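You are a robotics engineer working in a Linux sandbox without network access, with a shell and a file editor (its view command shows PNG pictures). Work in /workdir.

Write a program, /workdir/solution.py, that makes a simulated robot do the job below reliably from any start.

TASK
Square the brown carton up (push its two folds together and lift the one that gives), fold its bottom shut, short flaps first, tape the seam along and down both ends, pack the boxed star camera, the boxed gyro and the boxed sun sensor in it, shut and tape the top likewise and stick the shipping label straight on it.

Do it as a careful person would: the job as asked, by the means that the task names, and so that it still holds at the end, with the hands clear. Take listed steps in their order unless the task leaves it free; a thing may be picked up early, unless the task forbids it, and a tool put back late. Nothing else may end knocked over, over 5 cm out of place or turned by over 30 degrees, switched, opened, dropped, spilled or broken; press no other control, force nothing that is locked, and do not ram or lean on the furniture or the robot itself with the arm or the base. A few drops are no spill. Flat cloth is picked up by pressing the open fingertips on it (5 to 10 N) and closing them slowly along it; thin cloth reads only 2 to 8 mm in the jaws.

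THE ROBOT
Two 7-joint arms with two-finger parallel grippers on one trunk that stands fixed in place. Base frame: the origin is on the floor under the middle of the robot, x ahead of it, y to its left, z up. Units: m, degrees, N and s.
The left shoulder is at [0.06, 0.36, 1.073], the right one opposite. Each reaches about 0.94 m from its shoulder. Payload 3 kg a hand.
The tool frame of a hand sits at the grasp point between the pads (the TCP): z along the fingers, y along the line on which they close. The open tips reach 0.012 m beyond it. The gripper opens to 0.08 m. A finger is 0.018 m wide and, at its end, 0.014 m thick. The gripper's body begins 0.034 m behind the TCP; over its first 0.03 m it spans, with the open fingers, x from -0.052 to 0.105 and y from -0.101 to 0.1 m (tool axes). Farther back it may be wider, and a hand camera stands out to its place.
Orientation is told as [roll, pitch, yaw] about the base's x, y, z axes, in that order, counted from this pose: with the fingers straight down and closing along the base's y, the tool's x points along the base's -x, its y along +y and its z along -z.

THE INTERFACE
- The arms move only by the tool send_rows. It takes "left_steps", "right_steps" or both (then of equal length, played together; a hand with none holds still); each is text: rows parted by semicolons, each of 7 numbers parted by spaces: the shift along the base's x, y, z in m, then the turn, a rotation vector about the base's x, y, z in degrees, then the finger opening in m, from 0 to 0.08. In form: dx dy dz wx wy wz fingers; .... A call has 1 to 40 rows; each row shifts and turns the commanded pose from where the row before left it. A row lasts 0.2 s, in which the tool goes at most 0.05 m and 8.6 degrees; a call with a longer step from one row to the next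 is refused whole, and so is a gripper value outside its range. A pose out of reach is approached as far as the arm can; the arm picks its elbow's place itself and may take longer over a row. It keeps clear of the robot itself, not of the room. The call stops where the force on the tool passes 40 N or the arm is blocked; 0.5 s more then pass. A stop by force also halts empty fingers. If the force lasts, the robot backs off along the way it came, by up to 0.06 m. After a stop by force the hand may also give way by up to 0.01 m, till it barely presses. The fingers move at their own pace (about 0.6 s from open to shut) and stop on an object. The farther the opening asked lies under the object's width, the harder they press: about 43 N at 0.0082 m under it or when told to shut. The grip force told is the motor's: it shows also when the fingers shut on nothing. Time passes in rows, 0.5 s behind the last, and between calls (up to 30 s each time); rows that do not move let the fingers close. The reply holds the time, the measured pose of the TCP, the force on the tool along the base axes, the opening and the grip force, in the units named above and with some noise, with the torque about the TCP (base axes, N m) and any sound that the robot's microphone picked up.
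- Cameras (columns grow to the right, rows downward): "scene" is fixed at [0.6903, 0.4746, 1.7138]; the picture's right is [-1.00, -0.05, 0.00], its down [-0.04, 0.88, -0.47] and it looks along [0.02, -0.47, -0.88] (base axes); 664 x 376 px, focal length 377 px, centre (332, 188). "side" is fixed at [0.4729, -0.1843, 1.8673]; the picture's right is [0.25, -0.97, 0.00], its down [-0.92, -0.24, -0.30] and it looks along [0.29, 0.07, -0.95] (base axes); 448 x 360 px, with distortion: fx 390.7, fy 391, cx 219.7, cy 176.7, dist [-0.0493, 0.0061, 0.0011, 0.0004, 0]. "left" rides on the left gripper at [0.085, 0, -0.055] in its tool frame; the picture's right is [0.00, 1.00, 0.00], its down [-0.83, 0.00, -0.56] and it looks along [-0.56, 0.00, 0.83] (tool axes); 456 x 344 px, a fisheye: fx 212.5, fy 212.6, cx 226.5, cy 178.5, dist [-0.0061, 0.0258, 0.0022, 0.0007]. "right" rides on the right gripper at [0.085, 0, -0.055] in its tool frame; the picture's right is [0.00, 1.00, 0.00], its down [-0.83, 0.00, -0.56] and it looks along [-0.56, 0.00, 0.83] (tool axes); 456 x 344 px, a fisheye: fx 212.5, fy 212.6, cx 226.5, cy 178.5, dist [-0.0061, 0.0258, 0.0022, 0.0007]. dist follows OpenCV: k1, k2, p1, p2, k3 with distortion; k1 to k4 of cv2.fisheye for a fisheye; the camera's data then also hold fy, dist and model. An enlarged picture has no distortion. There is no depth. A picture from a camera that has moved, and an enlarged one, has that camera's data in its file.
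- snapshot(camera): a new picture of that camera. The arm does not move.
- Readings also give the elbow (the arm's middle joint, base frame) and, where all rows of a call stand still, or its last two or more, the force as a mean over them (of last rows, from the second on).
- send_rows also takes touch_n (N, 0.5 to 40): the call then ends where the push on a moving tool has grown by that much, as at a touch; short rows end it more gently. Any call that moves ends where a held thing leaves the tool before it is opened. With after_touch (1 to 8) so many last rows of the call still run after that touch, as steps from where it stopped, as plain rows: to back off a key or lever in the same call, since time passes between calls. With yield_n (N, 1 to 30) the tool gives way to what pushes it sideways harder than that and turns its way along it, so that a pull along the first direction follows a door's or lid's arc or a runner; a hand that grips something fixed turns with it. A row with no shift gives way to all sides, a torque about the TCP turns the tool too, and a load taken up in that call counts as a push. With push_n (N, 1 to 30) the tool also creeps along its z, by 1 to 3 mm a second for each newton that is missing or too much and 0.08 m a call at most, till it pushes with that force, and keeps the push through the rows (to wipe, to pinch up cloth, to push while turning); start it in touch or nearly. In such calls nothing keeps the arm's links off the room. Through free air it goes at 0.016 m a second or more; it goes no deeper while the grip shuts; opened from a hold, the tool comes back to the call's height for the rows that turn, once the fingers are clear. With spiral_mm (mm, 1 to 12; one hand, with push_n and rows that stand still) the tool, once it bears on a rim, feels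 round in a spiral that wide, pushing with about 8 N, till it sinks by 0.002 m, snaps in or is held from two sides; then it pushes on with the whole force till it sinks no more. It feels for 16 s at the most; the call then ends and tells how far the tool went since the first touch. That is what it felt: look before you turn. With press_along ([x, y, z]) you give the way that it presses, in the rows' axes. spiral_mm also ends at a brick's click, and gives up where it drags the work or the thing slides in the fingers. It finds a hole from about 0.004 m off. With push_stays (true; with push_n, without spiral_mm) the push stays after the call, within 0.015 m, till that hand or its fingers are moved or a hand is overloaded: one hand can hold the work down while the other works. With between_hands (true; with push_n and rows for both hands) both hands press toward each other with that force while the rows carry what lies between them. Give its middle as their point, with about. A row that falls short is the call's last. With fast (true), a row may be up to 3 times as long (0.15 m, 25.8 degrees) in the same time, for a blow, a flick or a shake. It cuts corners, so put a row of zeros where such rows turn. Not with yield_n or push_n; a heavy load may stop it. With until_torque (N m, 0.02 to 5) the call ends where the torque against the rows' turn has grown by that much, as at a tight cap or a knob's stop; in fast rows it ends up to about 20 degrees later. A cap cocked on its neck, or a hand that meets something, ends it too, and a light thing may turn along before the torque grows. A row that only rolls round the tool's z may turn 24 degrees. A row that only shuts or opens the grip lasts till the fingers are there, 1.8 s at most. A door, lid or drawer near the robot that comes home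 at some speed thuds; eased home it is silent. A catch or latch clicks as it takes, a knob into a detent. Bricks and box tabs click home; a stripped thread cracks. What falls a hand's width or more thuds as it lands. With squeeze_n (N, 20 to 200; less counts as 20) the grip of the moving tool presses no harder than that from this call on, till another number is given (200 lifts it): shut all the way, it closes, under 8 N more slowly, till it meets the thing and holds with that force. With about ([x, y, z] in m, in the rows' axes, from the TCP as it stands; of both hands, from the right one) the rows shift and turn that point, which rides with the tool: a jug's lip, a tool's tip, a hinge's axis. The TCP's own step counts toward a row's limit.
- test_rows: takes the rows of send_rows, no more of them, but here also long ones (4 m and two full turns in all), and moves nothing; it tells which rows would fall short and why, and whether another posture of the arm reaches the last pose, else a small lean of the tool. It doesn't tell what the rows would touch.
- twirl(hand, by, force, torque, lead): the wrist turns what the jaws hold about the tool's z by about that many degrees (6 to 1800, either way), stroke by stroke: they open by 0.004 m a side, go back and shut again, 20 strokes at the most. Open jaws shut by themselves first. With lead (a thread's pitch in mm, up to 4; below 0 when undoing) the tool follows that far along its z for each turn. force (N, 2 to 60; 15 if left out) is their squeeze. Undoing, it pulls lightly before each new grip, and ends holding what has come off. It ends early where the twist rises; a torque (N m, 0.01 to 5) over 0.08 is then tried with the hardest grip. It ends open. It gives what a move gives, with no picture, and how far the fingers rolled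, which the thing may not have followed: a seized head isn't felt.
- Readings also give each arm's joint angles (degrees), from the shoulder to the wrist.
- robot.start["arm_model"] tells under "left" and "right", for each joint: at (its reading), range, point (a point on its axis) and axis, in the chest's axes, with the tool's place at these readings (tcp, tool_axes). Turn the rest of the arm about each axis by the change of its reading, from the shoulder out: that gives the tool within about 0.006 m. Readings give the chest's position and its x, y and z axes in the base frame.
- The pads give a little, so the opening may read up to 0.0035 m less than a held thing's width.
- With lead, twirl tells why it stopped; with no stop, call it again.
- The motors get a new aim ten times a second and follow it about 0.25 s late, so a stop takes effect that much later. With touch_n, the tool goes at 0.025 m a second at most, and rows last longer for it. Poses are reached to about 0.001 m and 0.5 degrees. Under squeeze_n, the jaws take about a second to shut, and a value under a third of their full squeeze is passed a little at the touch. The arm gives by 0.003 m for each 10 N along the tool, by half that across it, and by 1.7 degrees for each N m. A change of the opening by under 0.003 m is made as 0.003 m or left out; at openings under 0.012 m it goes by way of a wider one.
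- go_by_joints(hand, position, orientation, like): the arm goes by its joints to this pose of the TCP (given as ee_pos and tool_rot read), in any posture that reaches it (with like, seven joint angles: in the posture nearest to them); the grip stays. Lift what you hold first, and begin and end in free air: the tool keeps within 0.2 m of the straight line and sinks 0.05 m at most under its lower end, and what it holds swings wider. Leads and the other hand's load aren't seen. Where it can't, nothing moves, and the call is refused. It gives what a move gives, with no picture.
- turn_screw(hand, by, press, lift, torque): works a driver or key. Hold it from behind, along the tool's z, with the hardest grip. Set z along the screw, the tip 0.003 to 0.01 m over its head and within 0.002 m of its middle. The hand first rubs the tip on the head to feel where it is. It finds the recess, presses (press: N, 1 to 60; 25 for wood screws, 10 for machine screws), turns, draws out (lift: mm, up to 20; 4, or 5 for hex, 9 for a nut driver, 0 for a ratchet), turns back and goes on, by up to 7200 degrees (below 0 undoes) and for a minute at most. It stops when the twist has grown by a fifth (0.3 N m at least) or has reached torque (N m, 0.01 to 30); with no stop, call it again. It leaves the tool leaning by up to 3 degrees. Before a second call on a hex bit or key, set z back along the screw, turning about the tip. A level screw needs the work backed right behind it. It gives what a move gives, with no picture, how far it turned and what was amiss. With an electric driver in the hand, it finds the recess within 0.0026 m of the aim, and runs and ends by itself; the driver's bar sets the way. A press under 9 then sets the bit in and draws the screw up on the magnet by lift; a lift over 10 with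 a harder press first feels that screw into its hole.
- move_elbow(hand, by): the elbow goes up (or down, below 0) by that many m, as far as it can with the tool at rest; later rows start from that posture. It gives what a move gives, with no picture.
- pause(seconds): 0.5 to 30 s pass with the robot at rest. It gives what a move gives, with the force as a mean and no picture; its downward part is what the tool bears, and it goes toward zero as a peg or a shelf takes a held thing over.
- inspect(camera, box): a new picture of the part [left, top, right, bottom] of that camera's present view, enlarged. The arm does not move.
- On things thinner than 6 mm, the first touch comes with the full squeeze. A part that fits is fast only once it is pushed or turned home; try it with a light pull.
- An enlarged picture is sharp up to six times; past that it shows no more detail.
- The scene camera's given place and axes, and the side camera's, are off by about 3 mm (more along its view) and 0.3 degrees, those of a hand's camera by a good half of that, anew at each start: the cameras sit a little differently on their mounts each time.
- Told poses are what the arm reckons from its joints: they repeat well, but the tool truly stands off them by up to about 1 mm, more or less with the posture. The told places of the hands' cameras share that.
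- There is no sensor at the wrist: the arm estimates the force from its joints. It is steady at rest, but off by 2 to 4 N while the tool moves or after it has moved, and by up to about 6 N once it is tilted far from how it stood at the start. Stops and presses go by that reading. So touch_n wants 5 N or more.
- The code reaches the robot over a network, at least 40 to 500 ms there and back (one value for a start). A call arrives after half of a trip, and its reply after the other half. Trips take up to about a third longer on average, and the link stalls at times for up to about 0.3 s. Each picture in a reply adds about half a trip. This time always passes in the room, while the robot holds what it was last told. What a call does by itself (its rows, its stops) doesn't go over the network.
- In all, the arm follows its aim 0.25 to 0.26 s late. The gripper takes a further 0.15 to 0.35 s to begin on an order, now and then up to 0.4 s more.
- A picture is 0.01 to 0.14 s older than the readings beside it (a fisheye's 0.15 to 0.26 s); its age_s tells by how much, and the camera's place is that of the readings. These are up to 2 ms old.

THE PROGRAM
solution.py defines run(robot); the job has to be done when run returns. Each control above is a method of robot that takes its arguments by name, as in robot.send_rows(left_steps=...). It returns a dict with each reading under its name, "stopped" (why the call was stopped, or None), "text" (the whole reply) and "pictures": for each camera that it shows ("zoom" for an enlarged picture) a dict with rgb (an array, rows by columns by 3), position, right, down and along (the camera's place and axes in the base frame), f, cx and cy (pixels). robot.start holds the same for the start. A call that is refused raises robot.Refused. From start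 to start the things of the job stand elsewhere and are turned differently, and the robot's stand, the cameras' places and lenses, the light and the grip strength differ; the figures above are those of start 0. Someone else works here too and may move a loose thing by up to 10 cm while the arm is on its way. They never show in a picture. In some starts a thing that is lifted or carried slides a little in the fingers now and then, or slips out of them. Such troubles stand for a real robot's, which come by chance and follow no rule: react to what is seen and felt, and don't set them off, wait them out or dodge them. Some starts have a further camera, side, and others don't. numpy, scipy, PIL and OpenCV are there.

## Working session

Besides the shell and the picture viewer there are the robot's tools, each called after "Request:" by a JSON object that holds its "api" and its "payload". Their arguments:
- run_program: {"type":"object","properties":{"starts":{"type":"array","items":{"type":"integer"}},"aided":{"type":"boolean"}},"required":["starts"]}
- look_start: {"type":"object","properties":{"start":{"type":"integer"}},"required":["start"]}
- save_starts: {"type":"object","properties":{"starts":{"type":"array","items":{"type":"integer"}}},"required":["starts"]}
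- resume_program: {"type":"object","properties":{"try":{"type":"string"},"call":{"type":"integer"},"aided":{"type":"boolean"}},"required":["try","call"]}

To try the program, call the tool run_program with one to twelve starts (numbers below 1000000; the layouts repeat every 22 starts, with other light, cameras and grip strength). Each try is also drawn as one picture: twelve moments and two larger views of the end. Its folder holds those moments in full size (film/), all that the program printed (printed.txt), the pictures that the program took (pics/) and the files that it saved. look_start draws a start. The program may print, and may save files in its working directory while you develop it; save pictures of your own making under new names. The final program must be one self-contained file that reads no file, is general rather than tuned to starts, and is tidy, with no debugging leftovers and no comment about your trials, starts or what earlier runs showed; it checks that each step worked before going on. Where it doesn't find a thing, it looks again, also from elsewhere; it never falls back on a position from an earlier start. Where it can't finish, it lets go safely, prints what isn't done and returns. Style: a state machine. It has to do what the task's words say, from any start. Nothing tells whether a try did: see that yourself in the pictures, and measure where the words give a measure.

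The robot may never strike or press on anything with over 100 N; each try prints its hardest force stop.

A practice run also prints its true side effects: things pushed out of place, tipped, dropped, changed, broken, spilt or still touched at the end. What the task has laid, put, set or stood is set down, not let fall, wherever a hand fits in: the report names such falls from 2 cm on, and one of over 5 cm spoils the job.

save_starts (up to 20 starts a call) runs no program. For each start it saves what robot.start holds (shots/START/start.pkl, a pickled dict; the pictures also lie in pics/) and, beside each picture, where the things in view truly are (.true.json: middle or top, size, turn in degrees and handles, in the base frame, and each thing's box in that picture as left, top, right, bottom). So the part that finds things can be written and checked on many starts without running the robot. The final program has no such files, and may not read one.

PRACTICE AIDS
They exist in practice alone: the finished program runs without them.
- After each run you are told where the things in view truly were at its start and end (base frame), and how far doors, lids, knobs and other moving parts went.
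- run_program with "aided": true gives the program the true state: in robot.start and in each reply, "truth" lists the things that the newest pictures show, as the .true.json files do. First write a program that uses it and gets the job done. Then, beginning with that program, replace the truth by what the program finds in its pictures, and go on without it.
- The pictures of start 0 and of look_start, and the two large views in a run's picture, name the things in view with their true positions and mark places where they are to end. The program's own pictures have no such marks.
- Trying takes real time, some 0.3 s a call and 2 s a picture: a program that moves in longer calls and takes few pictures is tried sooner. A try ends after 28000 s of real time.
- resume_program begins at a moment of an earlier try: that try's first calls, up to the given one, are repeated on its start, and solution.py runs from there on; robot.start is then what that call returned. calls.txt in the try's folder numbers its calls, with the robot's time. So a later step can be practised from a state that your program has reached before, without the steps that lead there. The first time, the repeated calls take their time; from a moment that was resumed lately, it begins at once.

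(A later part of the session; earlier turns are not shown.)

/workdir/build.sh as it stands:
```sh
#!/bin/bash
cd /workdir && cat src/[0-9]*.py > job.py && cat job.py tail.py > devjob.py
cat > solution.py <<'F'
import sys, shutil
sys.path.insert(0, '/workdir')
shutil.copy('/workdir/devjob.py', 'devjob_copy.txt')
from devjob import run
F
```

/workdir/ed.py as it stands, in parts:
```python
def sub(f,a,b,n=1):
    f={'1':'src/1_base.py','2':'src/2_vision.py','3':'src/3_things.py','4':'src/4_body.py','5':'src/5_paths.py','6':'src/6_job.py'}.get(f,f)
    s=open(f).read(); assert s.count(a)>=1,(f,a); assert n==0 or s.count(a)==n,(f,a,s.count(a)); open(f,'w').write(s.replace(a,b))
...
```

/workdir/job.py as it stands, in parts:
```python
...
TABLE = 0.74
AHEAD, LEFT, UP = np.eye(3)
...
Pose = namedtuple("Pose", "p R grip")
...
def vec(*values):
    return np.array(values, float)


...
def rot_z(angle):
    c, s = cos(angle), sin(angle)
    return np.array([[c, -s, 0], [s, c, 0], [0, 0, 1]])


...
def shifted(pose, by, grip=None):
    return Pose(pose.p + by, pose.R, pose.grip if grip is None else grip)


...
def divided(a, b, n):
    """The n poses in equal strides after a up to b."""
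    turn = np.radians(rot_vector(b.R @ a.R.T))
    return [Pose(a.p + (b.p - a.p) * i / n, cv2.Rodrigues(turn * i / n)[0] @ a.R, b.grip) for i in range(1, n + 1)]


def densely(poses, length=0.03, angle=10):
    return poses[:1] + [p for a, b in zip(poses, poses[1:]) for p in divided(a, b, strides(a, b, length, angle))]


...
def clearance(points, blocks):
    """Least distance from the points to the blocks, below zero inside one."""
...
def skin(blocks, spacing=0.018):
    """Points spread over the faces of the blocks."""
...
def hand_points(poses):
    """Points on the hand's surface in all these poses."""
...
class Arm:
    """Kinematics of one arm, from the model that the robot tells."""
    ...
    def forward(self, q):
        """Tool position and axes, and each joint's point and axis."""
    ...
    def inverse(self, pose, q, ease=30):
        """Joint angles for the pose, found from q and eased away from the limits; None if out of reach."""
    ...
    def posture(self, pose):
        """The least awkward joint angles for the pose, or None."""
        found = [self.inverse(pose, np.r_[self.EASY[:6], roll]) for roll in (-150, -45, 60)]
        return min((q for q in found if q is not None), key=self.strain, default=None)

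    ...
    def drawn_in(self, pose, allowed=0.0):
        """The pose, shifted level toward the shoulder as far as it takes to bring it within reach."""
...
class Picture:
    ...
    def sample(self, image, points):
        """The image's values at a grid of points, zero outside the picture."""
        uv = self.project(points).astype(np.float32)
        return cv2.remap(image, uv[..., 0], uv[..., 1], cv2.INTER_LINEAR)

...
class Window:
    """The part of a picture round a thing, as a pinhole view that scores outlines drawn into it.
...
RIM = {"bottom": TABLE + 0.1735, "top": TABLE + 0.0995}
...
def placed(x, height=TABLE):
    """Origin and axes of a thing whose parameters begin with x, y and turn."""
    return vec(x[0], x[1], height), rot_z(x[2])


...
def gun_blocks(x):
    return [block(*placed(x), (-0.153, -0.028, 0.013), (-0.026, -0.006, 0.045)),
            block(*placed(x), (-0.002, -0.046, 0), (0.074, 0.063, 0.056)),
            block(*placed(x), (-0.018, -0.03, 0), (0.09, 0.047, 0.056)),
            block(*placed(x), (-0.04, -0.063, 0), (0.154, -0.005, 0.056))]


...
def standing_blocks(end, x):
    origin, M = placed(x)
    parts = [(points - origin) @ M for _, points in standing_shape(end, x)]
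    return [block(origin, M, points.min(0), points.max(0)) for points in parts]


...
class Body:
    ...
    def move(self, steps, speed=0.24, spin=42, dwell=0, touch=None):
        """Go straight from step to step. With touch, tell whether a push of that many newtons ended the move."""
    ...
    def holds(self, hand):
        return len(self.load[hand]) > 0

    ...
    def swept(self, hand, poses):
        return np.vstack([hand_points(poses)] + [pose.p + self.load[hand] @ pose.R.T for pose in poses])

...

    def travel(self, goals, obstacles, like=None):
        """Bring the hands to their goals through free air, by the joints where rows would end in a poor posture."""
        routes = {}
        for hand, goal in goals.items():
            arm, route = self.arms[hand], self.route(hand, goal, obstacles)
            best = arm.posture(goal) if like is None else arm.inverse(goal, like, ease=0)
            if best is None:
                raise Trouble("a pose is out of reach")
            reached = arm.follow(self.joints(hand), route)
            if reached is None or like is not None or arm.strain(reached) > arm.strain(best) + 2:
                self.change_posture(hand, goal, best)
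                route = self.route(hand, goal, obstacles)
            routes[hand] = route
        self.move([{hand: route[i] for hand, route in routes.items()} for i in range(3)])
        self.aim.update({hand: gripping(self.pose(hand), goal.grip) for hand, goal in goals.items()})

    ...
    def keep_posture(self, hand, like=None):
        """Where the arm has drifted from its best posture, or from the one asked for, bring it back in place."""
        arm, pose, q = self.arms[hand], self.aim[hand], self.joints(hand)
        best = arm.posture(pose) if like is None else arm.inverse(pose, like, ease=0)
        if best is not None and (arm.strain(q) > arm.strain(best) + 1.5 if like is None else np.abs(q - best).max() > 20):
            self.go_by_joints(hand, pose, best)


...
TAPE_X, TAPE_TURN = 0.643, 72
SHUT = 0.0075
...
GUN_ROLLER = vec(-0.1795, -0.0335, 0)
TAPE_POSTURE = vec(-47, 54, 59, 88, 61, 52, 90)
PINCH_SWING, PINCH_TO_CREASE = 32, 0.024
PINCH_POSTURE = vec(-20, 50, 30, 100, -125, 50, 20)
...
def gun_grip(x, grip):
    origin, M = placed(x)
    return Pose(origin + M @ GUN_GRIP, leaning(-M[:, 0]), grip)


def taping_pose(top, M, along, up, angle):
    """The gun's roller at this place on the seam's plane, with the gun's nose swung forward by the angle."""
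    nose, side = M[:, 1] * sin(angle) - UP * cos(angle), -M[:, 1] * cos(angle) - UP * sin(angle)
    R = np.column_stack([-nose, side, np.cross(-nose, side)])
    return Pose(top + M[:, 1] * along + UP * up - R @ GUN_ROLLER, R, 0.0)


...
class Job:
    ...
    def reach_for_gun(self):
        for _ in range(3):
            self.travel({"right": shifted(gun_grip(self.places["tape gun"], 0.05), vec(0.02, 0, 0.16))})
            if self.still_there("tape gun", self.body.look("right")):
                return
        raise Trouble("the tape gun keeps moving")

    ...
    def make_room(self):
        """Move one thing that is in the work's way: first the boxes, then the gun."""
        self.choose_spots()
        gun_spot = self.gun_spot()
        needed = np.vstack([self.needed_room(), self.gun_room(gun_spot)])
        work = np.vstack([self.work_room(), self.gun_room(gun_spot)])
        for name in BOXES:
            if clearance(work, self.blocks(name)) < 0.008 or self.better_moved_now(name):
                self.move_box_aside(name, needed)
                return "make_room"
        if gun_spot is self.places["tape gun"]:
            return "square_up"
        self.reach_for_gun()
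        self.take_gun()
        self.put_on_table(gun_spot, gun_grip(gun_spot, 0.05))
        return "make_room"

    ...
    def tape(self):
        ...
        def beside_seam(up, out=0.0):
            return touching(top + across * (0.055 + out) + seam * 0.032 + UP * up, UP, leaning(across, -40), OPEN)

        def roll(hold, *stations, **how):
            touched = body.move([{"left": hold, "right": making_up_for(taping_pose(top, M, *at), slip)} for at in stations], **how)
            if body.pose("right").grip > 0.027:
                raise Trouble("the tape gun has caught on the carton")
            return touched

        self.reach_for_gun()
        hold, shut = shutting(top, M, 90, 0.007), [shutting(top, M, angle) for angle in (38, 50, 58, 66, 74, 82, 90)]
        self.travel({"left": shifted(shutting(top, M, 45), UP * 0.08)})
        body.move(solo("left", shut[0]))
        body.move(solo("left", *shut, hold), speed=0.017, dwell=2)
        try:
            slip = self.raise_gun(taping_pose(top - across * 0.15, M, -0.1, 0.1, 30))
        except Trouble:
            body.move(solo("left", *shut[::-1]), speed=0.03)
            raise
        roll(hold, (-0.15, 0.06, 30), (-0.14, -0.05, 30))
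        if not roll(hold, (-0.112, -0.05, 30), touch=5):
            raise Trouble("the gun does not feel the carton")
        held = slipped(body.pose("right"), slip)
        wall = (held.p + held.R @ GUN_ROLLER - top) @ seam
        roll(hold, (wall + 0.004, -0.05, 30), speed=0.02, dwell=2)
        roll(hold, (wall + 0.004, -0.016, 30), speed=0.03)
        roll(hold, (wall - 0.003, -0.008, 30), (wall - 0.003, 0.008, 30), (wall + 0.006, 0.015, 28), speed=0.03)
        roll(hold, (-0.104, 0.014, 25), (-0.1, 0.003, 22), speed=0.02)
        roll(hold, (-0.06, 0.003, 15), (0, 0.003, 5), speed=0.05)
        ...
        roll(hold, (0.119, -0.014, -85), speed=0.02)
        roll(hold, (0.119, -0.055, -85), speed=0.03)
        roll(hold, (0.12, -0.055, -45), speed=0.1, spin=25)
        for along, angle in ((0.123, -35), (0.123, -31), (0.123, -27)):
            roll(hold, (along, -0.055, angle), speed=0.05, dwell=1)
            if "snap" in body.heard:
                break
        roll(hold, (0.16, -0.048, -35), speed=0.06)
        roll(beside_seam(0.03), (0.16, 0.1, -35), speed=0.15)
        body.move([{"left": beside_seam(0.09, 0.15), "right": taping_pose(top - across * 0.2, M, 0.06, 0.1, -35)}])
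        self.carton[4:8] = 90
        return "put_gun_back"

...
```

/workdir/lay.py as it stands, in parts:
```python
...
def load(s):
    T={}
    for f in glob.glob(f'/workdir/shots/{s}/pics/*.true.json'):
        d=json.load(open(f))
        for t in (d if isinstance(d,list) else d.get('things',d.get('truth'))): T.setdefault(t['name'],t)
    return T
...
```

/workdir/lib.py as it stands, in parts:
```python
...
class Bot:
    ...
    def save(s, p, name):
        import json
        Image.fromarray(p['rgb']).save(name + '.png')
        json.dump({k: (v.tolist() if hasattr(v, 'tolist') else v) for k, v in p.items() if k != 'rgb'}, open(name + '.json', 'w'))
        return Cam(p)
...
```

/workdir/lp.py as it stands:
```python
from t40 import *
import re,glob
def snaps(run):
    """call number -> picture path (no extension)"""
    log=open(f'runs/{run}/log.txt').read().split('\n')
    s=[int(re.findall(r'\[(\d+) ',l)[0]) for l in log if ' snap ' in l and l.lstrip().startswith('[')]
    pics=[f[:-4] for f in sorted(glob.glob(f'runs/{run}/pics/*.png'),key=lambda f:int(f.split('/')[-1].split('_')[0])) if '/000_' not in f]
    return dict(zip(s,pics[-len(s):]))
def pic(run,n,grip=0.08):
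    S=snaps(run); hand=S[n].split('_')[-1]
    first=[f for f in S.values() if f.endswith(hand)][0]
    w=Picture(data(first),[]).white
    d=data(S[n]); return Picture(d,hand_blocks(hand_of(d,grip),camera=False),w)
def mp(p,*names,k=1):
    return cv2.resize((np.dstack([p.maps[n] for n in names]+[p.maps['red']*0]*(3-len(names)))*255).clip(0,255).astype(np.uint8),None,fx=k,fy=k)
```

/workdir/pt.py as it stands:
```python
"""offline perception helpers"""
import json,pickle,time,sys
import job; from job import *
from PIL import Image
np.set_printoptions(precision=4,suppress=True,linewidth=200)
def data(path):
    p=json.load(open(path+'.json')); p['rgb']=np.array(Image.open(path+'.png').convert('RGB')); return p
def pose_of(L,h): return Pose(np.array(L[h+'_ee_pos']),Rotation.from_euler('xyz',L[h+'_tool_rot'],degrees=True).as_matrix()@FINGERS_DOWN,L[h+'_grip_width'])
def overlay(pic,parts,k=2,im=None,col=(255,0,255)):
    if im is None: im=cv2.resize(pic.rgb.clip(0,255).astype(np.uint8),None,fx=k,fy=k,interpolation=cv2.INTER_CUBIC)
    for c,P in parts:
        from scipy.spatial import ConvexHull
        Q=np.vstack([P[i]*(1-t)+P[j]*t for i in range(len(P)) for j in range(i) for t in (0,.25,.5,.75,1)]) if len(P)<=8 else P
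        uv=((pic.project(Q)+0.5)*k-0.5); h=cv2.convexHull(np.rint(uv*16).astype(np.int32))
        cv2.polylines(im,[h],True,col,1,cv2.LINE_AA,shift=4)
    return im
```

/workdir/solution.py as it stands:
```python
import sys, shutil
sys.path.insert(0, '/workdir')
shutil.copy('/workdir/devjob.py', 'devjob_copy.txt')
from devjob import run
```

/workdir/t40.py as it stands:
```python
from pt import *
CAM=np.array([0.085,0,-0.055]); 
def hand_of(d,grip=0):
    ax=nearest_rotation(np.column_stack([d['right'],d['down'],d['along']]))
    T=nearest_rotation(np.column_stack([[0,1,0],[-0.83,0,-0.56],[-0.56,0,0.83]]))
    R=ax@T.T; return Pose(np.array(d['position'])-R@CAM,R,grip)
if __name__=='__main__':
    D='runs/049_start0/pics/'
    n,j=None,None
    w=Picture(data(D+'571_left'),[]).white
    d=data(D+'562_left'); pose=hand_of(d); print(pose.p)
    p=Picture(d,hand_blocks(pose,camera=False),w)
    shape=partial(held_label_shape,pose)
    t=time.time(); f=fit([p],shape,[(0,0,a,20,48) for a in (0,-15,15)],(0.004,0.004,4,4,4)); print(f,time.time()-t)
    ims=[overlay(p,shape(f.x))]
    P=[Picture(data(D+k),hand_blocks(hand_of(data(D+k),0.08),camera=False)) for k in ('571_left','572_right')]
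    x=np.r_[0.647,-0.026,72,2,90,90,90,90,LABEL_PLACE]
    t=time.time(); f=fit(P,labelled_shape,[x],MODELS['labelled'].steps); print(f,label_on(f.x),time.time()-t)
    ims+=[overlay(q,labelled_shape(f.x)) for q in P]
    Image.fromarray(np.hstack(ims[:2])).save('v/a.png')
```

```bash
cd /workdir && cat > t60.py <<'E'
from pt import *
s=pickle.load(open('shots/0/start.pkl','rb')); arm=Arm(s,'right')
def follow(q,poses,ease=0):
    out=[]
    for p in poses:
        for d in divided(Pose(*arm.forward(q)[:2],0),p,3):
            q=arm.inverse(d,q,ease=ease)
            if q is None: return out
        out.append(q)
    return out
def low(path,load):
    return [arm.drawn_in(shifted(p,UP*max(0,TABLE+0.06-min((p.p+load@p.R.T)[:,2].min(),hand_points([p])[:,2].min())))) for p in path]
def show(path,q0,load,carton,k=2):
      qs=follow(q0,path)
      for p,q in list(zip(path,qs))[k-1::k]:
        pts=p.p+load@p.R.T; hp=hand_points([p])
        print('  ',p.p.round(2),'nose',(-p.R[:,0]).round(1),'low',round(pts[:,2].min()-TABLE,2),round(hp[:,2].min()-TABLE,2),'carton',round(clearance(np.vstack([pts,hp]),carton),3),q.round().astype(int),arm.forward(q)[2][3].round(2),arm.forward(q)[2][4].round(2))
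      if len(qs)<len(path): print('   SHORT')
      return qs[-1]
for form,gun,ty in (('bottom',vec(.8,-.33,0),-.03),('top',vec(.8,-.33,0),-.03)):
    top,M=placed(vec(TAPE_X,ty,70),RIM[form]+SHUT)
    g=gun_grip(gun,0); load=(skin(gun_blocks(gun),0.03)-g.p)@g.R
    side=taping_pose(top-M[:,0]*0.13,M,-0.15,-0.05,30)
    far=taping_pose(top,M,-0.14,-0.05,30)
    path=low(divided(shifted(g,UP*0.04),side,10),load)+divided(side,far,2)
    carton=standing_blocks(form,vec(TAPE_X,ty,70,0,90,90,90,90))
    for q0 in (arm.posture(g),arm.inverse(g,vec(-30,60,50,87,-45,55,20),ease=0)):
      print(form,'q0',q0.round(),'elbow',arm.forward(q0)[2][3].round(2))
      show(path,q0,load,carton)
    print('return')
    end=taping_pose(top,M,0.16,-0.048,-35); q=arm.inverse(end,vec(-50,32,91,143,143,42,-41),ease=0)
    a=taping_pose(top-M[:,0]*0.14,M,0.16,-0.048,-35); b=taping_pose(top-M[:,0]*0.2,M,0.0,-0.048,-60)
    show(divided(end,a,2)+divided(a,b,4)+low(divided(b,shifted(g,UP*0.045),6),load),q,load,carton)
print(arm.forward(vec(-18,71,52,58,57,45,93))[2][3])
E
python3 t60.py
```

```text
bottom q0 [ 2. 51. -1. 87.  1. 42.  0.] elbow [ 0.36 -0.35  1.21]
   [ 0.78 -0.33  0.9 ] nose [ 0.9 -0.3 -0.3] low 0.06 0.14 carton 0.131 [-3 53  3 61 15 81 15] [ 0.36 -0.37  1.2 ] [ 0.75 -0.38  1.11]
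   [ 0.77 -0.31  0.96] nose [ 0.6 -0.5 -0.7] low 0.06 0.2 carton 0.139 [-10  55   7  54  30  96  36] [ 0.36 -0.4   1.19] [ 0.75 -0.43  1.14]
   [ 0.78 -0.29  0.99] nose [ 0.2 -0.4 -0.9] low 0.06 0.22 carton 0.142 [-15  58  12  53  46  97  58] [ 0.37 -0.42  1.17] [ 0.75 -0.47  1.12]
   [ 0.83 -0.26  0.99] nose [-0.2 -0.2 -1. ] low 0.06 0.21 carton 0.117 [-17  62  17  55  63  86  77] [ 0.37 -0.43  1.15] [ 0.75 -0.46  1.07]
   [ 0.85 -0.24  1.01] nose [-0.5  0.2 -0.9] low 0.1 0.19 carton 0.03 [-20  52  24  75  83  67  84] [ 0.35 -0.43  1.21] [ 0.71 -0.41  1.06]
   [ 0.89 -0.12  1.01] nose [-0.5  0.2 -0.9] low 0.1 0.19 carton 0.009 [-7 61 25 60 84 57 88] [ 0.37 -0.37  1.16] [ 0.75 -0.29  1.06]
bottom q0 [-32.  62.  42.  84. -48.  53.  26.] elbow [ 0.35 -0.47  1.17]
   [ 0.78 -0.33  0.9 ] nose [ 0.9 -0.3 -0.3] low 0.06 0.14 carton 0.131 [-29  64  50  61 -26  83  32] [ 0.36 -0.45  1.16] [ 0.75 -0.41  1.11]
   [ 0.77 -0.31  0.96] nose [ 0.6 -0.5 -0.7] low 0.06 0.2 carton 0.139 [-32  67  55  55  -9  93  51] [ 0.36 -0.46  1.15] [ 0.75 -0.45  1.13]
   [ 0.78 -0.29  0.99] nose [ 0.2 -0.4 -0.9] low 0.06 0.22 carton 0.142 [-35  71  59  55   7  88  72] [ 0.36 -0.48  1.14] [ 0.75 -0.48  1.1 ]
   [ 0.83 -0.26  0.99] nose [-0.2 -0.2 -1. ] low 0.06 0.21 carton 0.117 [-36  76  62  58  21  73  88] [ 0.36 -0.49  1.11] [ 0.74 -0.46  1.05]
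   [ 0.85 -0.24  1.01] nose [-0.5  0.2 -0.9] low 0.1 0.19 carton 0.03 [-44  74  68  79  39  44  95] [ 0.34 -0.52  1.13] [ 0.71 -0.41  1.05]
   [ 0.89 -0.12  1.01] nose [-0.5  0.2 -0.9] low 0.1 0.19 carton 0.009 [-25  79  68  63  38  39  98] [ 0.38 -0.43  1.11] [ 0.74 -0.29  1.04]
return
   [ 0.37 -0.08  1.04] nose [ 0.5 -0.2 -0.8] low 0.12 0.22 carton 0.033 [-90  52 110 164 126  31 -40] [ 0.14 -0.59  1.29] [ 0.31 -0.28  1.13]
   [ 0.41 -0.13  1.02] nose [ 0.7 -0.3 -0.7] low 0.11 0.18 carton 0.062 [-93  51 103 163 108  33 -42] [ 0.13 -0.6   1.29] [ 0.33 -0.32  1.1 ]
   [ 0.44 -0.17  0.99] nose [ 0.8 -0.3 -0.5] low 0.12 0.15 carton 0.092 [-94  49  94 160  94  38 -47] [ 0.12 -0.6   1.28] [ 0.35 -0.36  1.08]
   [ 0.55 -0.23  0.93] nose [ 0.9 -0.3 -0.3] low 0.08 0.12 carton 0.081 [-72  31  74 140  58  37 -23] [ 0.19 -0.51  1.33] [ 0.46 -0.37  1.09]
   [ 0.66 -0.29  0.87] nose [ 1.  -0.2 -0.1] low 0.07 0.11 carton 0.072 [-38  33  40 117  16  38  -2] [ 0.27 -0.45  1.3 ] [ 0.57 -0.37  1.06]
   [ 0.76 -0.35  0.83] nose [1. 0. 0.] low 0.06 0.08 carton 0.103 [-13  46  17  89 -16  48  10] [ 0.34 -0.4   1.24] [ 0.68 -0.36  1.04]
top q0 [ 2. 51. -1. 87.  1. 42.  0.] elbow [ 0.36 -0.35  1.21]
   [ 0.78 -0.33  0.9 ] nose [ 0.9 -0.3 -0.3] low 0.06 0.14 carton 0.158 [-3 53  3 61 15 81 15] [ 0.36 -0.37  1.2 ] [ 0.75 -0.38  1.11]
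   [ 0.77 -0.31  0.96] nose [ 0.6 -0.5 -0.7] low 0.06 0.2 carton 0.174 [-10  55   7  54  30  96  36] [ 0.36 -0.4   1.19] [ 0.75 -0.43  1.14]
   [ 0.78 -0.29  0.99] nose [ 0.2 -0.4 -0.9] low 0.06 0.22 carton 0.176 [-15  58  12  53  46  97  58] [ 0.37 -0.42  1.17] [ 0.75 -0.47  1.12]
   [ 0.83 -0.26  0.99] nose [-0.2 -0.2 -1. ] low 0.06 0.21 carton 0.125 [-17  62  17  55  63  86  77] [ 0.37 -0.43  1.15] [ 0.75 -0.46  1.07]
   [ 0.85 -0.24  0.97] nose [-0.5  0.2 -0.9] low 0.06 0.15 carton 0.03 [-20  56  24  74  83  67  81] [ 0.36 -0.43  1.19] [ 0.72 -0.42  1.03]
   [ 0.89 -0.12  0.94] nose [-0.5  0.2 -0.9] low 0.02 0.12 carton 0.009 [-6 69 25 55 84 58 84] [ 0.38 -0.36  1.11] [ 0.75 -0.29  0.99]
top q0 [-32.  62.  42.  84. -48.  53.  26.] elbow [ 0.35 -0.47  1.17]
   [ 0.78 -0.33  0.9 ] nose [ 0.9 -0.3 -0.3] low 0.06 0.14 carton 0.158 [-29  64  50  61 -26  83  32] [ 0.36 -0.45  1.16] [ 0.75 -0.41  1.11]
   [ 0.77 -0.31  0.96] nose [ 0.6 -0.5 -0.7] low 0.06 0.2 carton 0.174 [-32  67  55  55  -9  93  51] [ 0.36 -0.46  1.15] [ 0.75 -0.45  1.13]
   [ 0.78 -0.29  0.99] nose [ 0.2 -0.4 -0.9] low 0.06 0.22 carton 0.176 [-35  71  59  55   7  88  72] [ 0.36 -0.48  1.14] [ 0.75 -0.48  1.1 ]
   [ 0.83 -0.26  0.99] nose [-0.2 -0.2 -1. ] low 0.06 0.21 carton 0.125 [-36  76  62  58  21  73  88] [ 0.36 -0.49  1.11] [ 0.74 -0.46  1.05]
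   [ 0.85 -0.24  0.97] nose [-0.5  0.2 -0.9] low 0.06 0.15 carton 0.03 [-43  78  67  77  38  45  93] [ 0.34 -0.52  1.11] [ 0.71 -0.41  1.01]
   [ 0.89 -0.12  0.94] nose [-0.5  0.2 -0.9] low 0.02 0.12 carton 0.009 [-23  86  67  58  37  41  94] [ 0.38 -0.42  1.07] [ 0.74 -0.29  0.97]
return
   [ 0.37 -0.08  0.97] nose [ 0.5 -0.2 -0.8] low 0.04 0.14 carton 0.033 [-79  30  94 165 122  56 -38] [ 0.17 -0.5   1.35] [ 0.31 -0.28  1.05]
   [ 0.41 -0.13  0.94] nose [ 0.7 -0.3 -0.7] low 0.04 0.11 carton 0.062 [-74  26  79 162 111  61 -45] [ 0.18 -0.49  1.35] [ 0.34 -0.32  1.03]
   [ 0.44 -0.17  0.92] nose [ 0.8 -0.3 -0.5] low 0.04 0.08 carton 0.092 [-69  30  65 156  99  61 -55] [ 0.2  -0.51  1.33] [ 0.37 -0.36  1.01]
   [ 0.55 -0.23  0.91] nose [ 0.9 -0.3 -0.3] low 0.06 0.09 carton 0.104 [-56  23  58 138  69  44 -32] [ 0.21 -0.46  1.35] [ 0.47 -0.37  1.07]
   [ 0.66 -0.29  0.87] nose [ 1.  -0.2 -0.1] low 0.06 0.1 carton 0.081 [-31  31  34 117  23  39  -6] [ 0.27 -0.44  1.31] [ 0.57 -0.37  1.06]
   [ 0.76 -0.35  0.83] nose [1. 0. 0.] low 0.06 0.08 carton 0.105 [ -9  45  12  89 -11  47   7] [ 0.34 -0.39  1.24] [ 0.68 -0.36  1.04]
[ 0.3798 -0.3956  1.128 ]
```

```bash
cd /workdir && rm -rf src_bak4 && cp -r src src_bak4 && cat ed.py && python3 - <<'E'
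from ed import *
sub('4','''    def travel(self, goals, obstacles, like=None):''','''    def low_route(self, hand, goal, obstacles):
        """Poses that carry a thing to the goal, no higher over the table and the obstacles than it has to be."""
        start, arm = self.aim[hand], self.arms[hand]
        way, overreach = densely([start, goal], 0.035, 12), max(map(arm.overreach, (start, goal)))

        def over(pose, up):
            return arm.drawn_in(shifted(pose, UP * up), overreach)

        def is_clear(pose):
            points = self.swept(hand, [pose])
            return points[:, 2].min() > TABLE + 0.035 and clearance(points, obstacles) > 0.025

        ups = [next((up for up in np.arange(0, 0.3, 0.012) if is_clear(over(pose, up))), 0.3) for pose in way]
        return [over(pose, max(up - 0.03 * max(abs(i - j) - 1, 0) for j, up in enumerate(ups)))
                for i, pose in enumerate(way)] + [goal]

    def travel(self, goals, obstacles, like=None):''')
sub('4','''            arm, route = self.arms[hand], self.route(hand, goal, obstacles)
''','''            arm, plan = self.arms[hand], self.low_route if self.holds(hand) else self.route
            route = plan(hand, goal, obstacles)
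''')
sub('4','''                route = self.route(hand, goal, obstacles)
            routes[hand] = route
        self.move([{hand: route[i] for hand, route in routes.items()} for i in range(3)])''','''                route = plan(hand, goal, obstacles)
            routes[hand] = route
        self.move([{hand: pose for hand, pose in zip(routes, poses) if pose} for poses in itertools.zip_longest(*routes.values())])''')
sub('6','''        self.reach_for_gun()
        hold, shut =''','''        self.reach_for_gun()
        body.keep_posture("right", GUN_POSTURE)
        hold, shut =''')
sub('6','''taping_pose(top - across * 0.15, M, -0.1, 0.1, 30))''','''taping_pose(top - across * 0.16, M, -0.15, -0.01, 30))''')
sub('6','''        roll(hold, (-0.15, 0.06, 30), (-0.14, -0.05, 30))
''','''        roll(hold, (-0.147, -0.05, 30), (-0.14, -0.05, 30), speed=0.15)
''')
sub('6','''        roll(beside_seam(0.03), (0.16, 0.1, -35), speed=0.15)
        body.move([{"left": beside_seam(0.09, 0.15), "right": taping_pose(top - across * 0.2, M, 0.06, 0.1, -35)}])
''','''        body.move([{"left": beside_seam(0.03), "right": taping_pose(top - across * 0.14, M, 0.16, -0.03, -35)},
                   {"left": beside_seam(0.09, 0.15), "right": taping_pose(top - across * 0.17, M, 0.04, -0.03, -45)}], speed=0.2)
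''')
sub('5','''TAPE_POSTURE = vec(-47, 54, 59, 88, 61, 52, 90)
''','''GUN_POSTURE, TAPE_POSTURE = vec(-22, 45, 32, 82, -27, 63, 15), vec(-37, 64, 54, 79, 55, 53, 92)
''')
E
./build.sh; python3 mock.py 8 | grep -v "^[a-z_]* [0-9]* cpu" | head -40; python3 mock.py 8 | grep "^tape\|^put_gun\|^pack"
```

```text
def sub(f,a,b,n=1):
    f={'1':'src/1_base.py','2':'src/2_vision.py','3':'src/3_things.py','4':'src/4_body.py','5':'src/5_paths.py','6':'src/6_job.py'}.get(f,f)
    s=open(f).read(); assert s.count(a)>=1,(f,a); assert n==0 or s.count(a)==n,(f,a,s.count(a)); open(f,'w').write(s.replace(a,b))
def between(f,a,b,new):
    f={'1':'src/1_base.py','2':'src/2_vision.py','3':'src/3_things.py','4':'src/4_body.py','5':'src/5_paths.py','6':'src/6_job.py'}.get(f,f)
    s=open(f).read(); assert s.count(a)==1,(a,s.count(a)); i=s.index(a); j=s.index(b,i+1); open(f,'w').write(s[:i]+new+s[j:])
   joints tape right [ 3. 39. -2. 82.  2. 59.  1.] -> [-23.  44.  33.  81. -26.  62.  15.]
   joints tape right [-22.  50.  24.  74.  81.  71.  88.] -> [-40.  61.  55.  76.  55.  56.  93.]
   joints tape right [ 4. 39. -3. 82.  3. 59.  0.] -> [-23.  44.  33.  81. -26.  62.  15.]
   joints tape right [-22.  57.  24.  72.  80.  70.  83.] -> [-38.  68.  53.  74.  54.  56.  89.]
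   joints take_label left [-6. 21. -3. 91.  1. 68. -9.] -> [ -45.   15.   31.  111. -133.    6.   15.]
8 last finish y 0.02 -0.03 0.02 t 672 cpu 8 sun :l0 (0.74 0.55 0) tape:r0 (0.80 -0.32 0) tape:r0 (0.80 -0.32 0) gyro:l28 sun :l28 star:r12 tape:r0 (0.74 -0.25 16) {'take_label': 2}
tape 229 cpu 0.4 {'l': (2.0, ''), 'r': (8.2, [12, -27, 10, 170, 126, 71, -3])} 0.021
put_gun_back 238 cpu 0.1 {'l': (0.0, ''), 'r': (3.7, '')} 0.013
pack 346 cpu 0.3 {'l': (1.0, ''), 'r': (0.3, '')} 0.058
pack 395 cpu 0.4 {'l': (1.2, ''), 'r': (0.3, '')} 0.027
pack 423 cpu 0.3 {'l': (1.2, ''), 'r': (1.0, '')} 0.027
tape 564 cpu 0.3 {'l': (3.0, ''), 'r': (8.2, [12, -27, 10, 170, 126, 71, -3])} 0.021
put_gun_back 574 cpu 0.0 {'l': (0.0, ''), 'r': (3.7, '')} 0.013
```

```bash
cd /workdir && grep STATE runs/054_start8/log.txt | cut -c7-40 | tr '\n' ';'; cat > cfg.py <<'E'
RESUME='054_start8/state_81.pkl'
WATCH=('square_up','tip_over','fold_','spread','drag','tape','label','pack','push_gyro','set_down','take')
def hook(job): return job.state=='tip_over'
E
./build.sh; cat > q.sh <<'E'
#!/bin/bash
# right-arm log of a run
python3 - "$@" <<'F'
import re,sys,numpy as np
for l in open(f'/workdir/runs/{sys.argv[1]}/log.txt'):
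    m=re.match(r'\s*\[(\d+) (\d+)s\] (\S+) (\S+).*\| R (\[[^\]]*\]) F(\[[^\]]*\]) g(\S+) q(\[[^\]]*\])',l)
    if m: print(m.group(1),m.group(2),m.group(3).split(':')[0][:8],m.group(4)[:2],np.array(m.group(5)[1:-1].split(),float).round(3),m.group(6),m.group(7),m.group(8))
    elif not l.startswith('  ') and not l.startswith(' ') or any(w in l for w in ('TEXT','slip','shares','gun:')): print(' '.join(l.split())[:170])
F
E
chmod +x q.sh
```

```text
survey call 0 t=0 wall=0;make_room call 3 t=2 wall=15;make_room call 16 t=27 wall=76;make_room call 30 t=46 wall=133;square_up call 30 t=46 wall=133;check_squared call 41 t=75 wall=19;tip_over call 45 t=80 wall=209;check_tipped call 52 t=96 wall=236;fold_short_flaps call 55 t=99 wall;turn_for_taping call 63 t=118 wall;fold_long_flaps call 73 t=138 wall;tape call 81 t=156 wall=353;put_gun_back call 114 t=225 wall=5;check_tape call 124 t=243 wall=600;tip_over call 131 t=252 wall=616;check_tipped call 138 t=269 wall=6;tip_over call 141 t=272 wall=661;check_tipped call 148 t=288 wall=6;spread_flaps call 151 t=291 wall=6;turn_for_packing call 159 t=307 wa;pack call 169 t=327 wall=758;push_gyro_to_wall call 184 t=354 w;pack call 194 t=373 wall=836;pack call 212 t=405 wall=892;fold_short_flaps call 230 t=434 wa;turn_for_taping call 238 t=453 wal;fold_long_flaps call 248 t=473 wal;tape call 256 t=492 wall=1018;put_gun_back call 288 t=561 wall=1;check_tape call 297 t=578 wall=121;take_label call 306 t=590 wall=123;lay_label call 316 t=616 wall=1264;check_laid call 327 t=640 wall=132;press_label call 332 t=648 wall=13;check_label call 343 t=670 wall=13;finish call 346 t=674 wall=1373;
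```

Request:
{"api": "resume_program", "payload": {"try": "054_start8", "call": 81, "aided": true}}

```text
start 8: the program ran to its end; ended at 248 s after 45 calls; force stops 0; side effects: none; picture: runs/055_start8/film.png
truly, at the start (base frame, m): boxed star camera middle [0.809, -0.468, 0.761], turned 83.0 degrees; brown carton inside top [0.656, 0.094, 0.818], turned -96.0 degrees; boxed gyro middle [0.648, 0.376, 0.76], turned 156.0 degrees; boxed sun sensor middle [0.815, 0.308, 0.756], turned 49.0 degrees; shipping label middle [0.85, 0.455, 0.815], turned -112.0 degrees; brown carton back bottom flap middle [0.597, -0.05, 0.751], turned to 0.0 degrees (shut 90.0, open 0.0); brown carton right bottom flap middle [0.597, -0.086, 0.744], turned to -0.0 degrees (shut 90.0, open 0.0); brown carton right wall middle [0.682, -0.095, 0.744], turned to 2.0 degrees (shut 90.0, open 0.0); brown carton back wall middle [0.685, -0.059, 0.751], turned to 178.0 degrees (shut 90.0, open 0.0); brown carton left bottom flap middle [0.62, 0.133, 0.748], turned to 0.0 degrees (shut 90.0, open 0.0); brown carton front bottom flap middle [0.612, 0.099, 0.742], turned to 0.0 degrees (shut 90.0, open 0.0); brown carton left wall middle [0.704, 0.125, 0.748], turned to 2.0 degrees (shut 90.0, open 0.0); brown carton back top flap middle [0.774, -0.069, 0.751], turned to 0.0 degrees (shut 90.0, open 0.0); red tape gun middle [0.742, -0.25, 0.769], turned 16.0 degrees; brown carton left top flap middle [0.789, 0.116, 0.748], turned to 0.0 degrees (shut 90.0, open 0.0); label feeder middle [0.874, 0.446, 0.777], turned -112.0 degrees
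truly, at the end (base frame, m): brown carton middle [0.623, -0.092, 0.866], turned -20.0 degrees; boxed star camera middle [0.809, -0.468, 0.761], turned 83.0 degrees; brown carton inside top [0.649, -0.02, 0.911], turned -20.0 degrees; boxed gyro middle [0.648, 0.376, 0.76], turned 156.0 degrees; boxed sun sensor middle [0.74, 0.555, 0.756], turned 0.0 degrees; shipping label middle [0.85, 0.455, 0.815], turned -112.0 degrees; brown carton right bottom flap middle [0.722, -0.044, 0.911], turned to 93.4 degrees (shut 90.0, open 0.0); brown carton right wall middle [0.757, -0.059, 0.866], turned to 87.4 degrees (shut 90.0, open 0.0); brown carton front bottom flap middle [0.636, -0.056, 0.917], turned to 90.3 degrees (shut 90.0, open 0.0); brown carton left bottom flap middle [0.582, 0.002, 0.913], turned to 90.5 degrees (shut 90.0, open 0.0); brown carton left wall middle [0.547, 0.017, 0.866], turned to 87.4 degrees (shut 90.0, open 0.0); brown carton back bottom flap middle [0.668, 0.014, 0.917], turned to 90.4 degrees (shut 90.0, open 0.0); brown carton right top flap middle [0.757, -0.059, 0.782], turned to -0.0 degrees (shut 90.0, open 0.0); brown carton back wall middle [0.681, 0.05, 0.866], turned to 92.6 degrees (shut 90.0, open 0.0); brown carton front top flap middle [0.623, -0.092, 0.778], turned to 0.6 degrees (shut 90.0, open 0.0); brown carton left top flap middle [0.547, 0.017, 0.782], turned to 0.0 degrees (shut 90.0, open 0.0)
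truly, parts that move: brown carton back bottom flap turns from 90 (shut) to 0 (open) degrees: 0 at the start, 0 to 90.4 on the way, 90.4 at the end; brown carton right bottom flap turns from 90 (shut) to 0 (open) degrees: -0 at the start, -0 to 159.9 on the way, 93.4 at the end; brown carton right wall turns from 90 (shut) to 0 (open) degrees: 2 at the start, 2 to 133.5 on the way, 87.4 at the end; brown carton back wall turns from 90 (shut) to 0 (open) degrees: 178 at the start, 46.5 to 178 on the way, 92.6 at the end; brown carton left bottom flap turns from 90 (shut) to 0 (open) degrees: 0 at the start, 0 to 153.8 on the way, 90.5 at the end; brown carton front bottom flap turns from 90 (shut) to 0 (open) degrees: 0 at the start, -2.9 to 90.3 on the way, 90.3 at the end; brown carton left wall turns from 90 (shut) to 0 (open) degrees: 2 at the start, 2 to 133.5 on the way, 87.4 at the end; brown carton back top flap turns from 90 (shut) to 0 (open) degrees: 0 at the start, 0 to 1.1 on the way, 1.1 at the end
last state tip_over t=247
```

```bash
cd /workdir; ./q.sh 055_start8
```

```text
STATE tape call 81 t=156 wall=0
82 159 travel se [ 0.784 -0.354  0.929] [ 0 0 -1] 0.05 [ 0 40 0 82 0 59 1]
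[83 159s] reach_for_gun:1401 snap right
find tape gun: [ 0.8022 -0.3343 0.375 ] fits [(0.98, 0.86)] truth: red tape gun [0.8, -0.336, 0.769] y0.0 t0
84 161 tape go [ 0.783 -0.354  0.93 ] [0 0 0] 0.05 [-24 45 33 81 -26 62 14]
[88 169s] take_gun:1406 snap right
find tape gun: [ 0.8014 -0.3343 0.375 ] fits [(0.98, 0.86)] truth: red tape gun [0.8, -0.336, 0.769] y0.0 t0
89 171 take se [ 0.764 -0.351  0.814] [0 1 1] 0.05 [-22 51 28 87 -29 50 16]
90 173 take se [ 0.764 -0.351  0.769] [-1 0 1] 0.05 [-22 56 28 85 -32 47 18]
91 175 take se [ 0.764 -0.351  0.769] [-1 0 2] 0.0218 [-22 56 28 85 -32 47 18]
93 176 take se [ 0.764 -0.351  0.793] [-1 -1 -5] 0.0218 [-22 53 28 86 -31 49 17]
94 183 travel se [ 0.848 -0.264  1.049] [-1 2 -6] 0.0218 [-40 59 54 78 60 54 90]
[95 183s] gun_slip:1416 snap right
slip tape gun [0. 0. 0.] truth: red tape gun [0.845, -0.262, 1.009] y160.0 t90
96 186 tape se [ 0.893 -0.109  1.01 ] [-1 2 -7] 0.0218 [-17 71 51 58 58 46 93]
97 188 tape se [ 0.877 -0.104  1.01 ] [ 1 2 -7] 0.022 [-21 69 55 65 59 42 89]
TEXT heard: rip / stopped in row 1 (right hand): the force on the tool changed by as much as was asked; the commanded pose now lies on the row's line, as far along as the
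98 189 tape se [ 0.877 -0.104  1.01 ] [ 3 1 -7] 0.022 [-21 69 54 65 58 43 90]
99 191 tape se [ 0.876 -0.104  1.044] [ 5 1 -7] 0.0221 [-21 66 55 66 59 42 92]
TEXT heard: rip
100 193 tape se [ 0.868 -0.1    1.079] [-1 2 -6] 0.0218 [-22 62 56 69 60 42 93]
101 196 tape se [ 0.836 -0.088  1.08 ] [0 3 0] 0.0218 [-28 59 60 79 64 38 83]
TEXT heard: rip
102 200 tape se [ 0.696 -0.036  1.104] [0 1 5] 0.0218 [-44 53 81 108 84 23 44]
TEXT heard: rip, rip, rip
104 205 tape se [ 0.695 -0.035  1.103] [0 3 3] 0.0218 [-44 53 80 109 84 23 44]
105 210 tape se [0.403 0.071 1.015] [0 2 0] 0.0225 [-45 22 87 147 147 52 -73]
TEXT heard: rip, rip, rip, rip
106 214 tape se [0.358 0.088 0.957] [-2 2 -5] 0.0218 [-23 24 68 150 153 61 -95]
107 216 tape se [0.371 0.084 0.956] [-6 4 -7] 0.0218 [-23 24 67 149 151 61 -94]
TEXT heard: rip
108 218 tape se [0.371 0.084 0.916] [-4 3 -5] 0.0218 [ -16 33 58 147 148 64 -100]
109 220 tape se [0.441 0.058 1.018] [-2 4 -7] 0.022 [-45 30 84 142 141 46 -49]
110 222 tape se [0.463 0.049 1.033] [-3 4 -6] 0.0218 [-48 34 86 140 137 41 -38]
111 223 tape se [0.474 0.046 1.038] [-2 4 -7] 0.0218 [-49 36 86 138 135 38 -33]
TEXT heard: snap
112 224 tape se [0.428 0.063 1.039] [-1 2 -8] 0.0218 [-50 32 91 143 143 42 -41]
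113 227 tape se [ 0.456 -0.129  1.042] [-2 3 -7] 0.0218 [-89 55 103 156 104 26 -33]
STATE put_gun_back call 113 t=227 wall=168
114 230 travel se [ 0.763 -0.349  0.814] [-1 0 -4] 0.0218 [-16 48 20 88 -22 47 13]
[115 230s] gun_slip:1416 snap right
slip tape gun [0. 0. 0.] truth: red tape gun [0.8, -0.332, 0.814] y0.0 t1
116 232 set_down se [ 0.764 -0.351  0.809] [ 0 0 -4] 0.0218 [-16 49 21 88 -21 46 12]
117 235 set_down se [ 0.764 -0.351  0.769] [ 0 0 -2] 0.0218 [-16 54 20 86 -24 44 13]
TEXT stopped in row 1 (right hand): the force on the tool changed by as much as was asked; the commanded pose now lies on the row's line, as far along as the tool got
118 237 set_down se [ 0.764 -0.352  0.769] [0 0 0] 0.0498 [-16 54 20 86 -24 44 13]
119 238 put_on_t se [ 0.764 -0.351  0.859] [ 0 -2 0] 0.0498 [-18 44 23 89 -20 51 12]
STATE check_tape call 119 t=238 wall=193
120 241 look_fro se [ 0.565 -0.233  1.139] [-1 -1 0] 0.0799 [-36 -14 44 121 20 66 -68]
124 247 look_fro se [ 0.757 -0.175  1.032] [-2 0 -1] 0.0799 [ -16 51 43 59 -6 88 -106]
shares [1. 1. 1.]
STATE tip_over call 126 t=247 wall=212
```

```bash
cd /workdir && grep -n "snap\|find tape gun" runs/054_start21/log.txt | sed -n '/\[10[0-9] /,$p' | head -12 | cut -c1-120; python3 - <<'E'
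from lp import *
def crop(p,at,r=0.19,n=330):
    w=Window(p,vec(*at),r,['red'],[],[])
    u,v=np.meshgrid(*[(np.arange(n)-n/2)*240/n]*2)
    pts=w.eye+np.stack([u,v,np.full_like(u,w.focal)],-1)@w.axes.T*w.pixel
    rgb=(p.sample(p.rgb,pts)*1.3).clip(0,255).astype(np.uint8)
    m=(np.dstack([p.sample(p.maps[k],pts) for k in ('red','card','dark')])*255).astype(np.uint8)
    return np.vstack([rgb,m])
ims=[]
S=snaps('054_start21'); ns=[n for n in S if n>104 and S[n].endswith('right')]; print(ns[:6])
ims+=[crop(pic('054_start21',n),(0.903,-0.265,0.79)) for n in (ns[1],ns[3])]
S=snaps('051_start17'); ns=[n for n in S if n>155 and S[n].endswith('right')]; print(ns[:6])
ims+=[crop(pic('051_start17',n),(0.809,-0.288,0.77)) for n in (ns[1],ns[3])]
Image.fromarray(np.hstack(ims)).save('v/a.png')
E
```

```text
190: [106 212s] look_from:1286 snap left
191: [107 212s] look_from:1286 snap right
194: [109 216s] look_from:1286 snap left
195: [110 216s] look_from:1286 snap right
196:    find tape gun: None fits [] truth: red tape gun [0.903, -0.265, 0.789] y159.0 t90
201: [112 219s] look_from:1286 snap left
202: [113 219s] look_from:1286 snap right
203:    find tape gun: None fits [(0.5, 0.55, [0.897, -0.273, -202.5]), (0.5, 0.55, [0.898, -0.273, -202.5])] truth: 
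205: [115 223s] look_from:1286 snap left
206: [116 223s] look_from:1286 snap right
207:    find tape gun: None fits [] truth: red tape gun [0.903, -0.265, 0.789] y159.0 t90
215: [122 232s] look_from:1286 snap left
[107, 110, 113, 116, 123, 126]
[161, 164, 167, 170, 177, 180]
```

View /workdir/v/a.png

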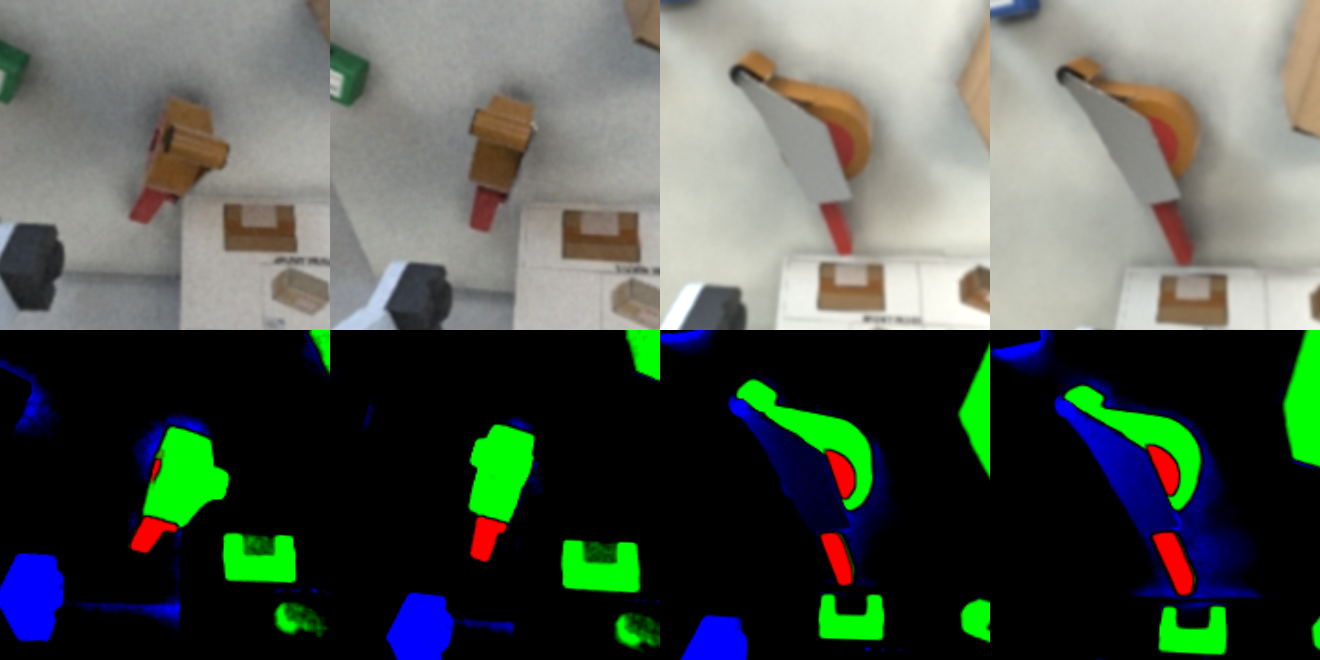

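```bash
cd /workdir && python3 - <<'E'
from lp import *
# rectified view of the upside-down gun at plate height, in its own axes
S=snaps('051_start17'); ns=[n for n in S if n>155 and S[n].endswith('right')]
ims=[]
for n,h in ((ns[1],0.056),(ns[3],0.056)):
    p=pic('051_start17',n); M=rot_z(-168)@np.diag([1,-1,-1])
    gx,gy=np.meshgrid(np.arange(-0.17,0.18,0.0003),np.arange(0.08,-0.09,-0.0003))
    pts=vec(0.809,-0.288,TABLE+h)+gx[...,None]*M[:,0]+gy[...,None]*M[:,1]
    im=np.ascontiguousarray((p.sample(p.rgb,pts)*1.2).clip(0,255).astype(np.uint8))
    for v in np.arange(-0.16,0.18,0.02):
        u=int((v+0.17)/0.0003); cv2.line(im,(u,0),(u,600),(0,0,255),1); cv2.putText(im,f'{v*1000:.0f}',(u+2,12),0,0.45,(0,0,0))
    for v in np.arange(-0.08,0.08,0.02):
        u=int((0.08-v)/0.0003); cv2.line(im,(0,u),(1200,u),(0,0,255),1); cv2.putText(im,f'{v*1000:.0f}',(2,u-2),0,0.45,(0,0,0))
    ims.append(im); break
S=snaps('055_start8'); p=pic('055_start8',88); M=rot_z(0.3)
pts=vec(0.8,-0.336,TABLE+0.055)+gx[...,None]*M[:,0]+gy[...,None]*M[:,1]
im=np.ascontiguousarray((p.sample(p.rgb,pts)*1.2).clip(0,255).astype(np.uint8))
for v in np.arange(-0.16,0.18,0.02):
    u=int((v+0.17)/0.0003); cv2.line(im,(u,0),(u,600),(0,0,255),1)
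for v in np.arange(-0.08,0.08,0.02):
    u=int((0.08-v)/0.0003); cv2.line(im,(0,u),(1200,u),(0,0,255),1)
Image.fromarray(np.vstack(ims+[im])).resize((933,907)).save('v/a.png')
E
```

```text
(no output)
```

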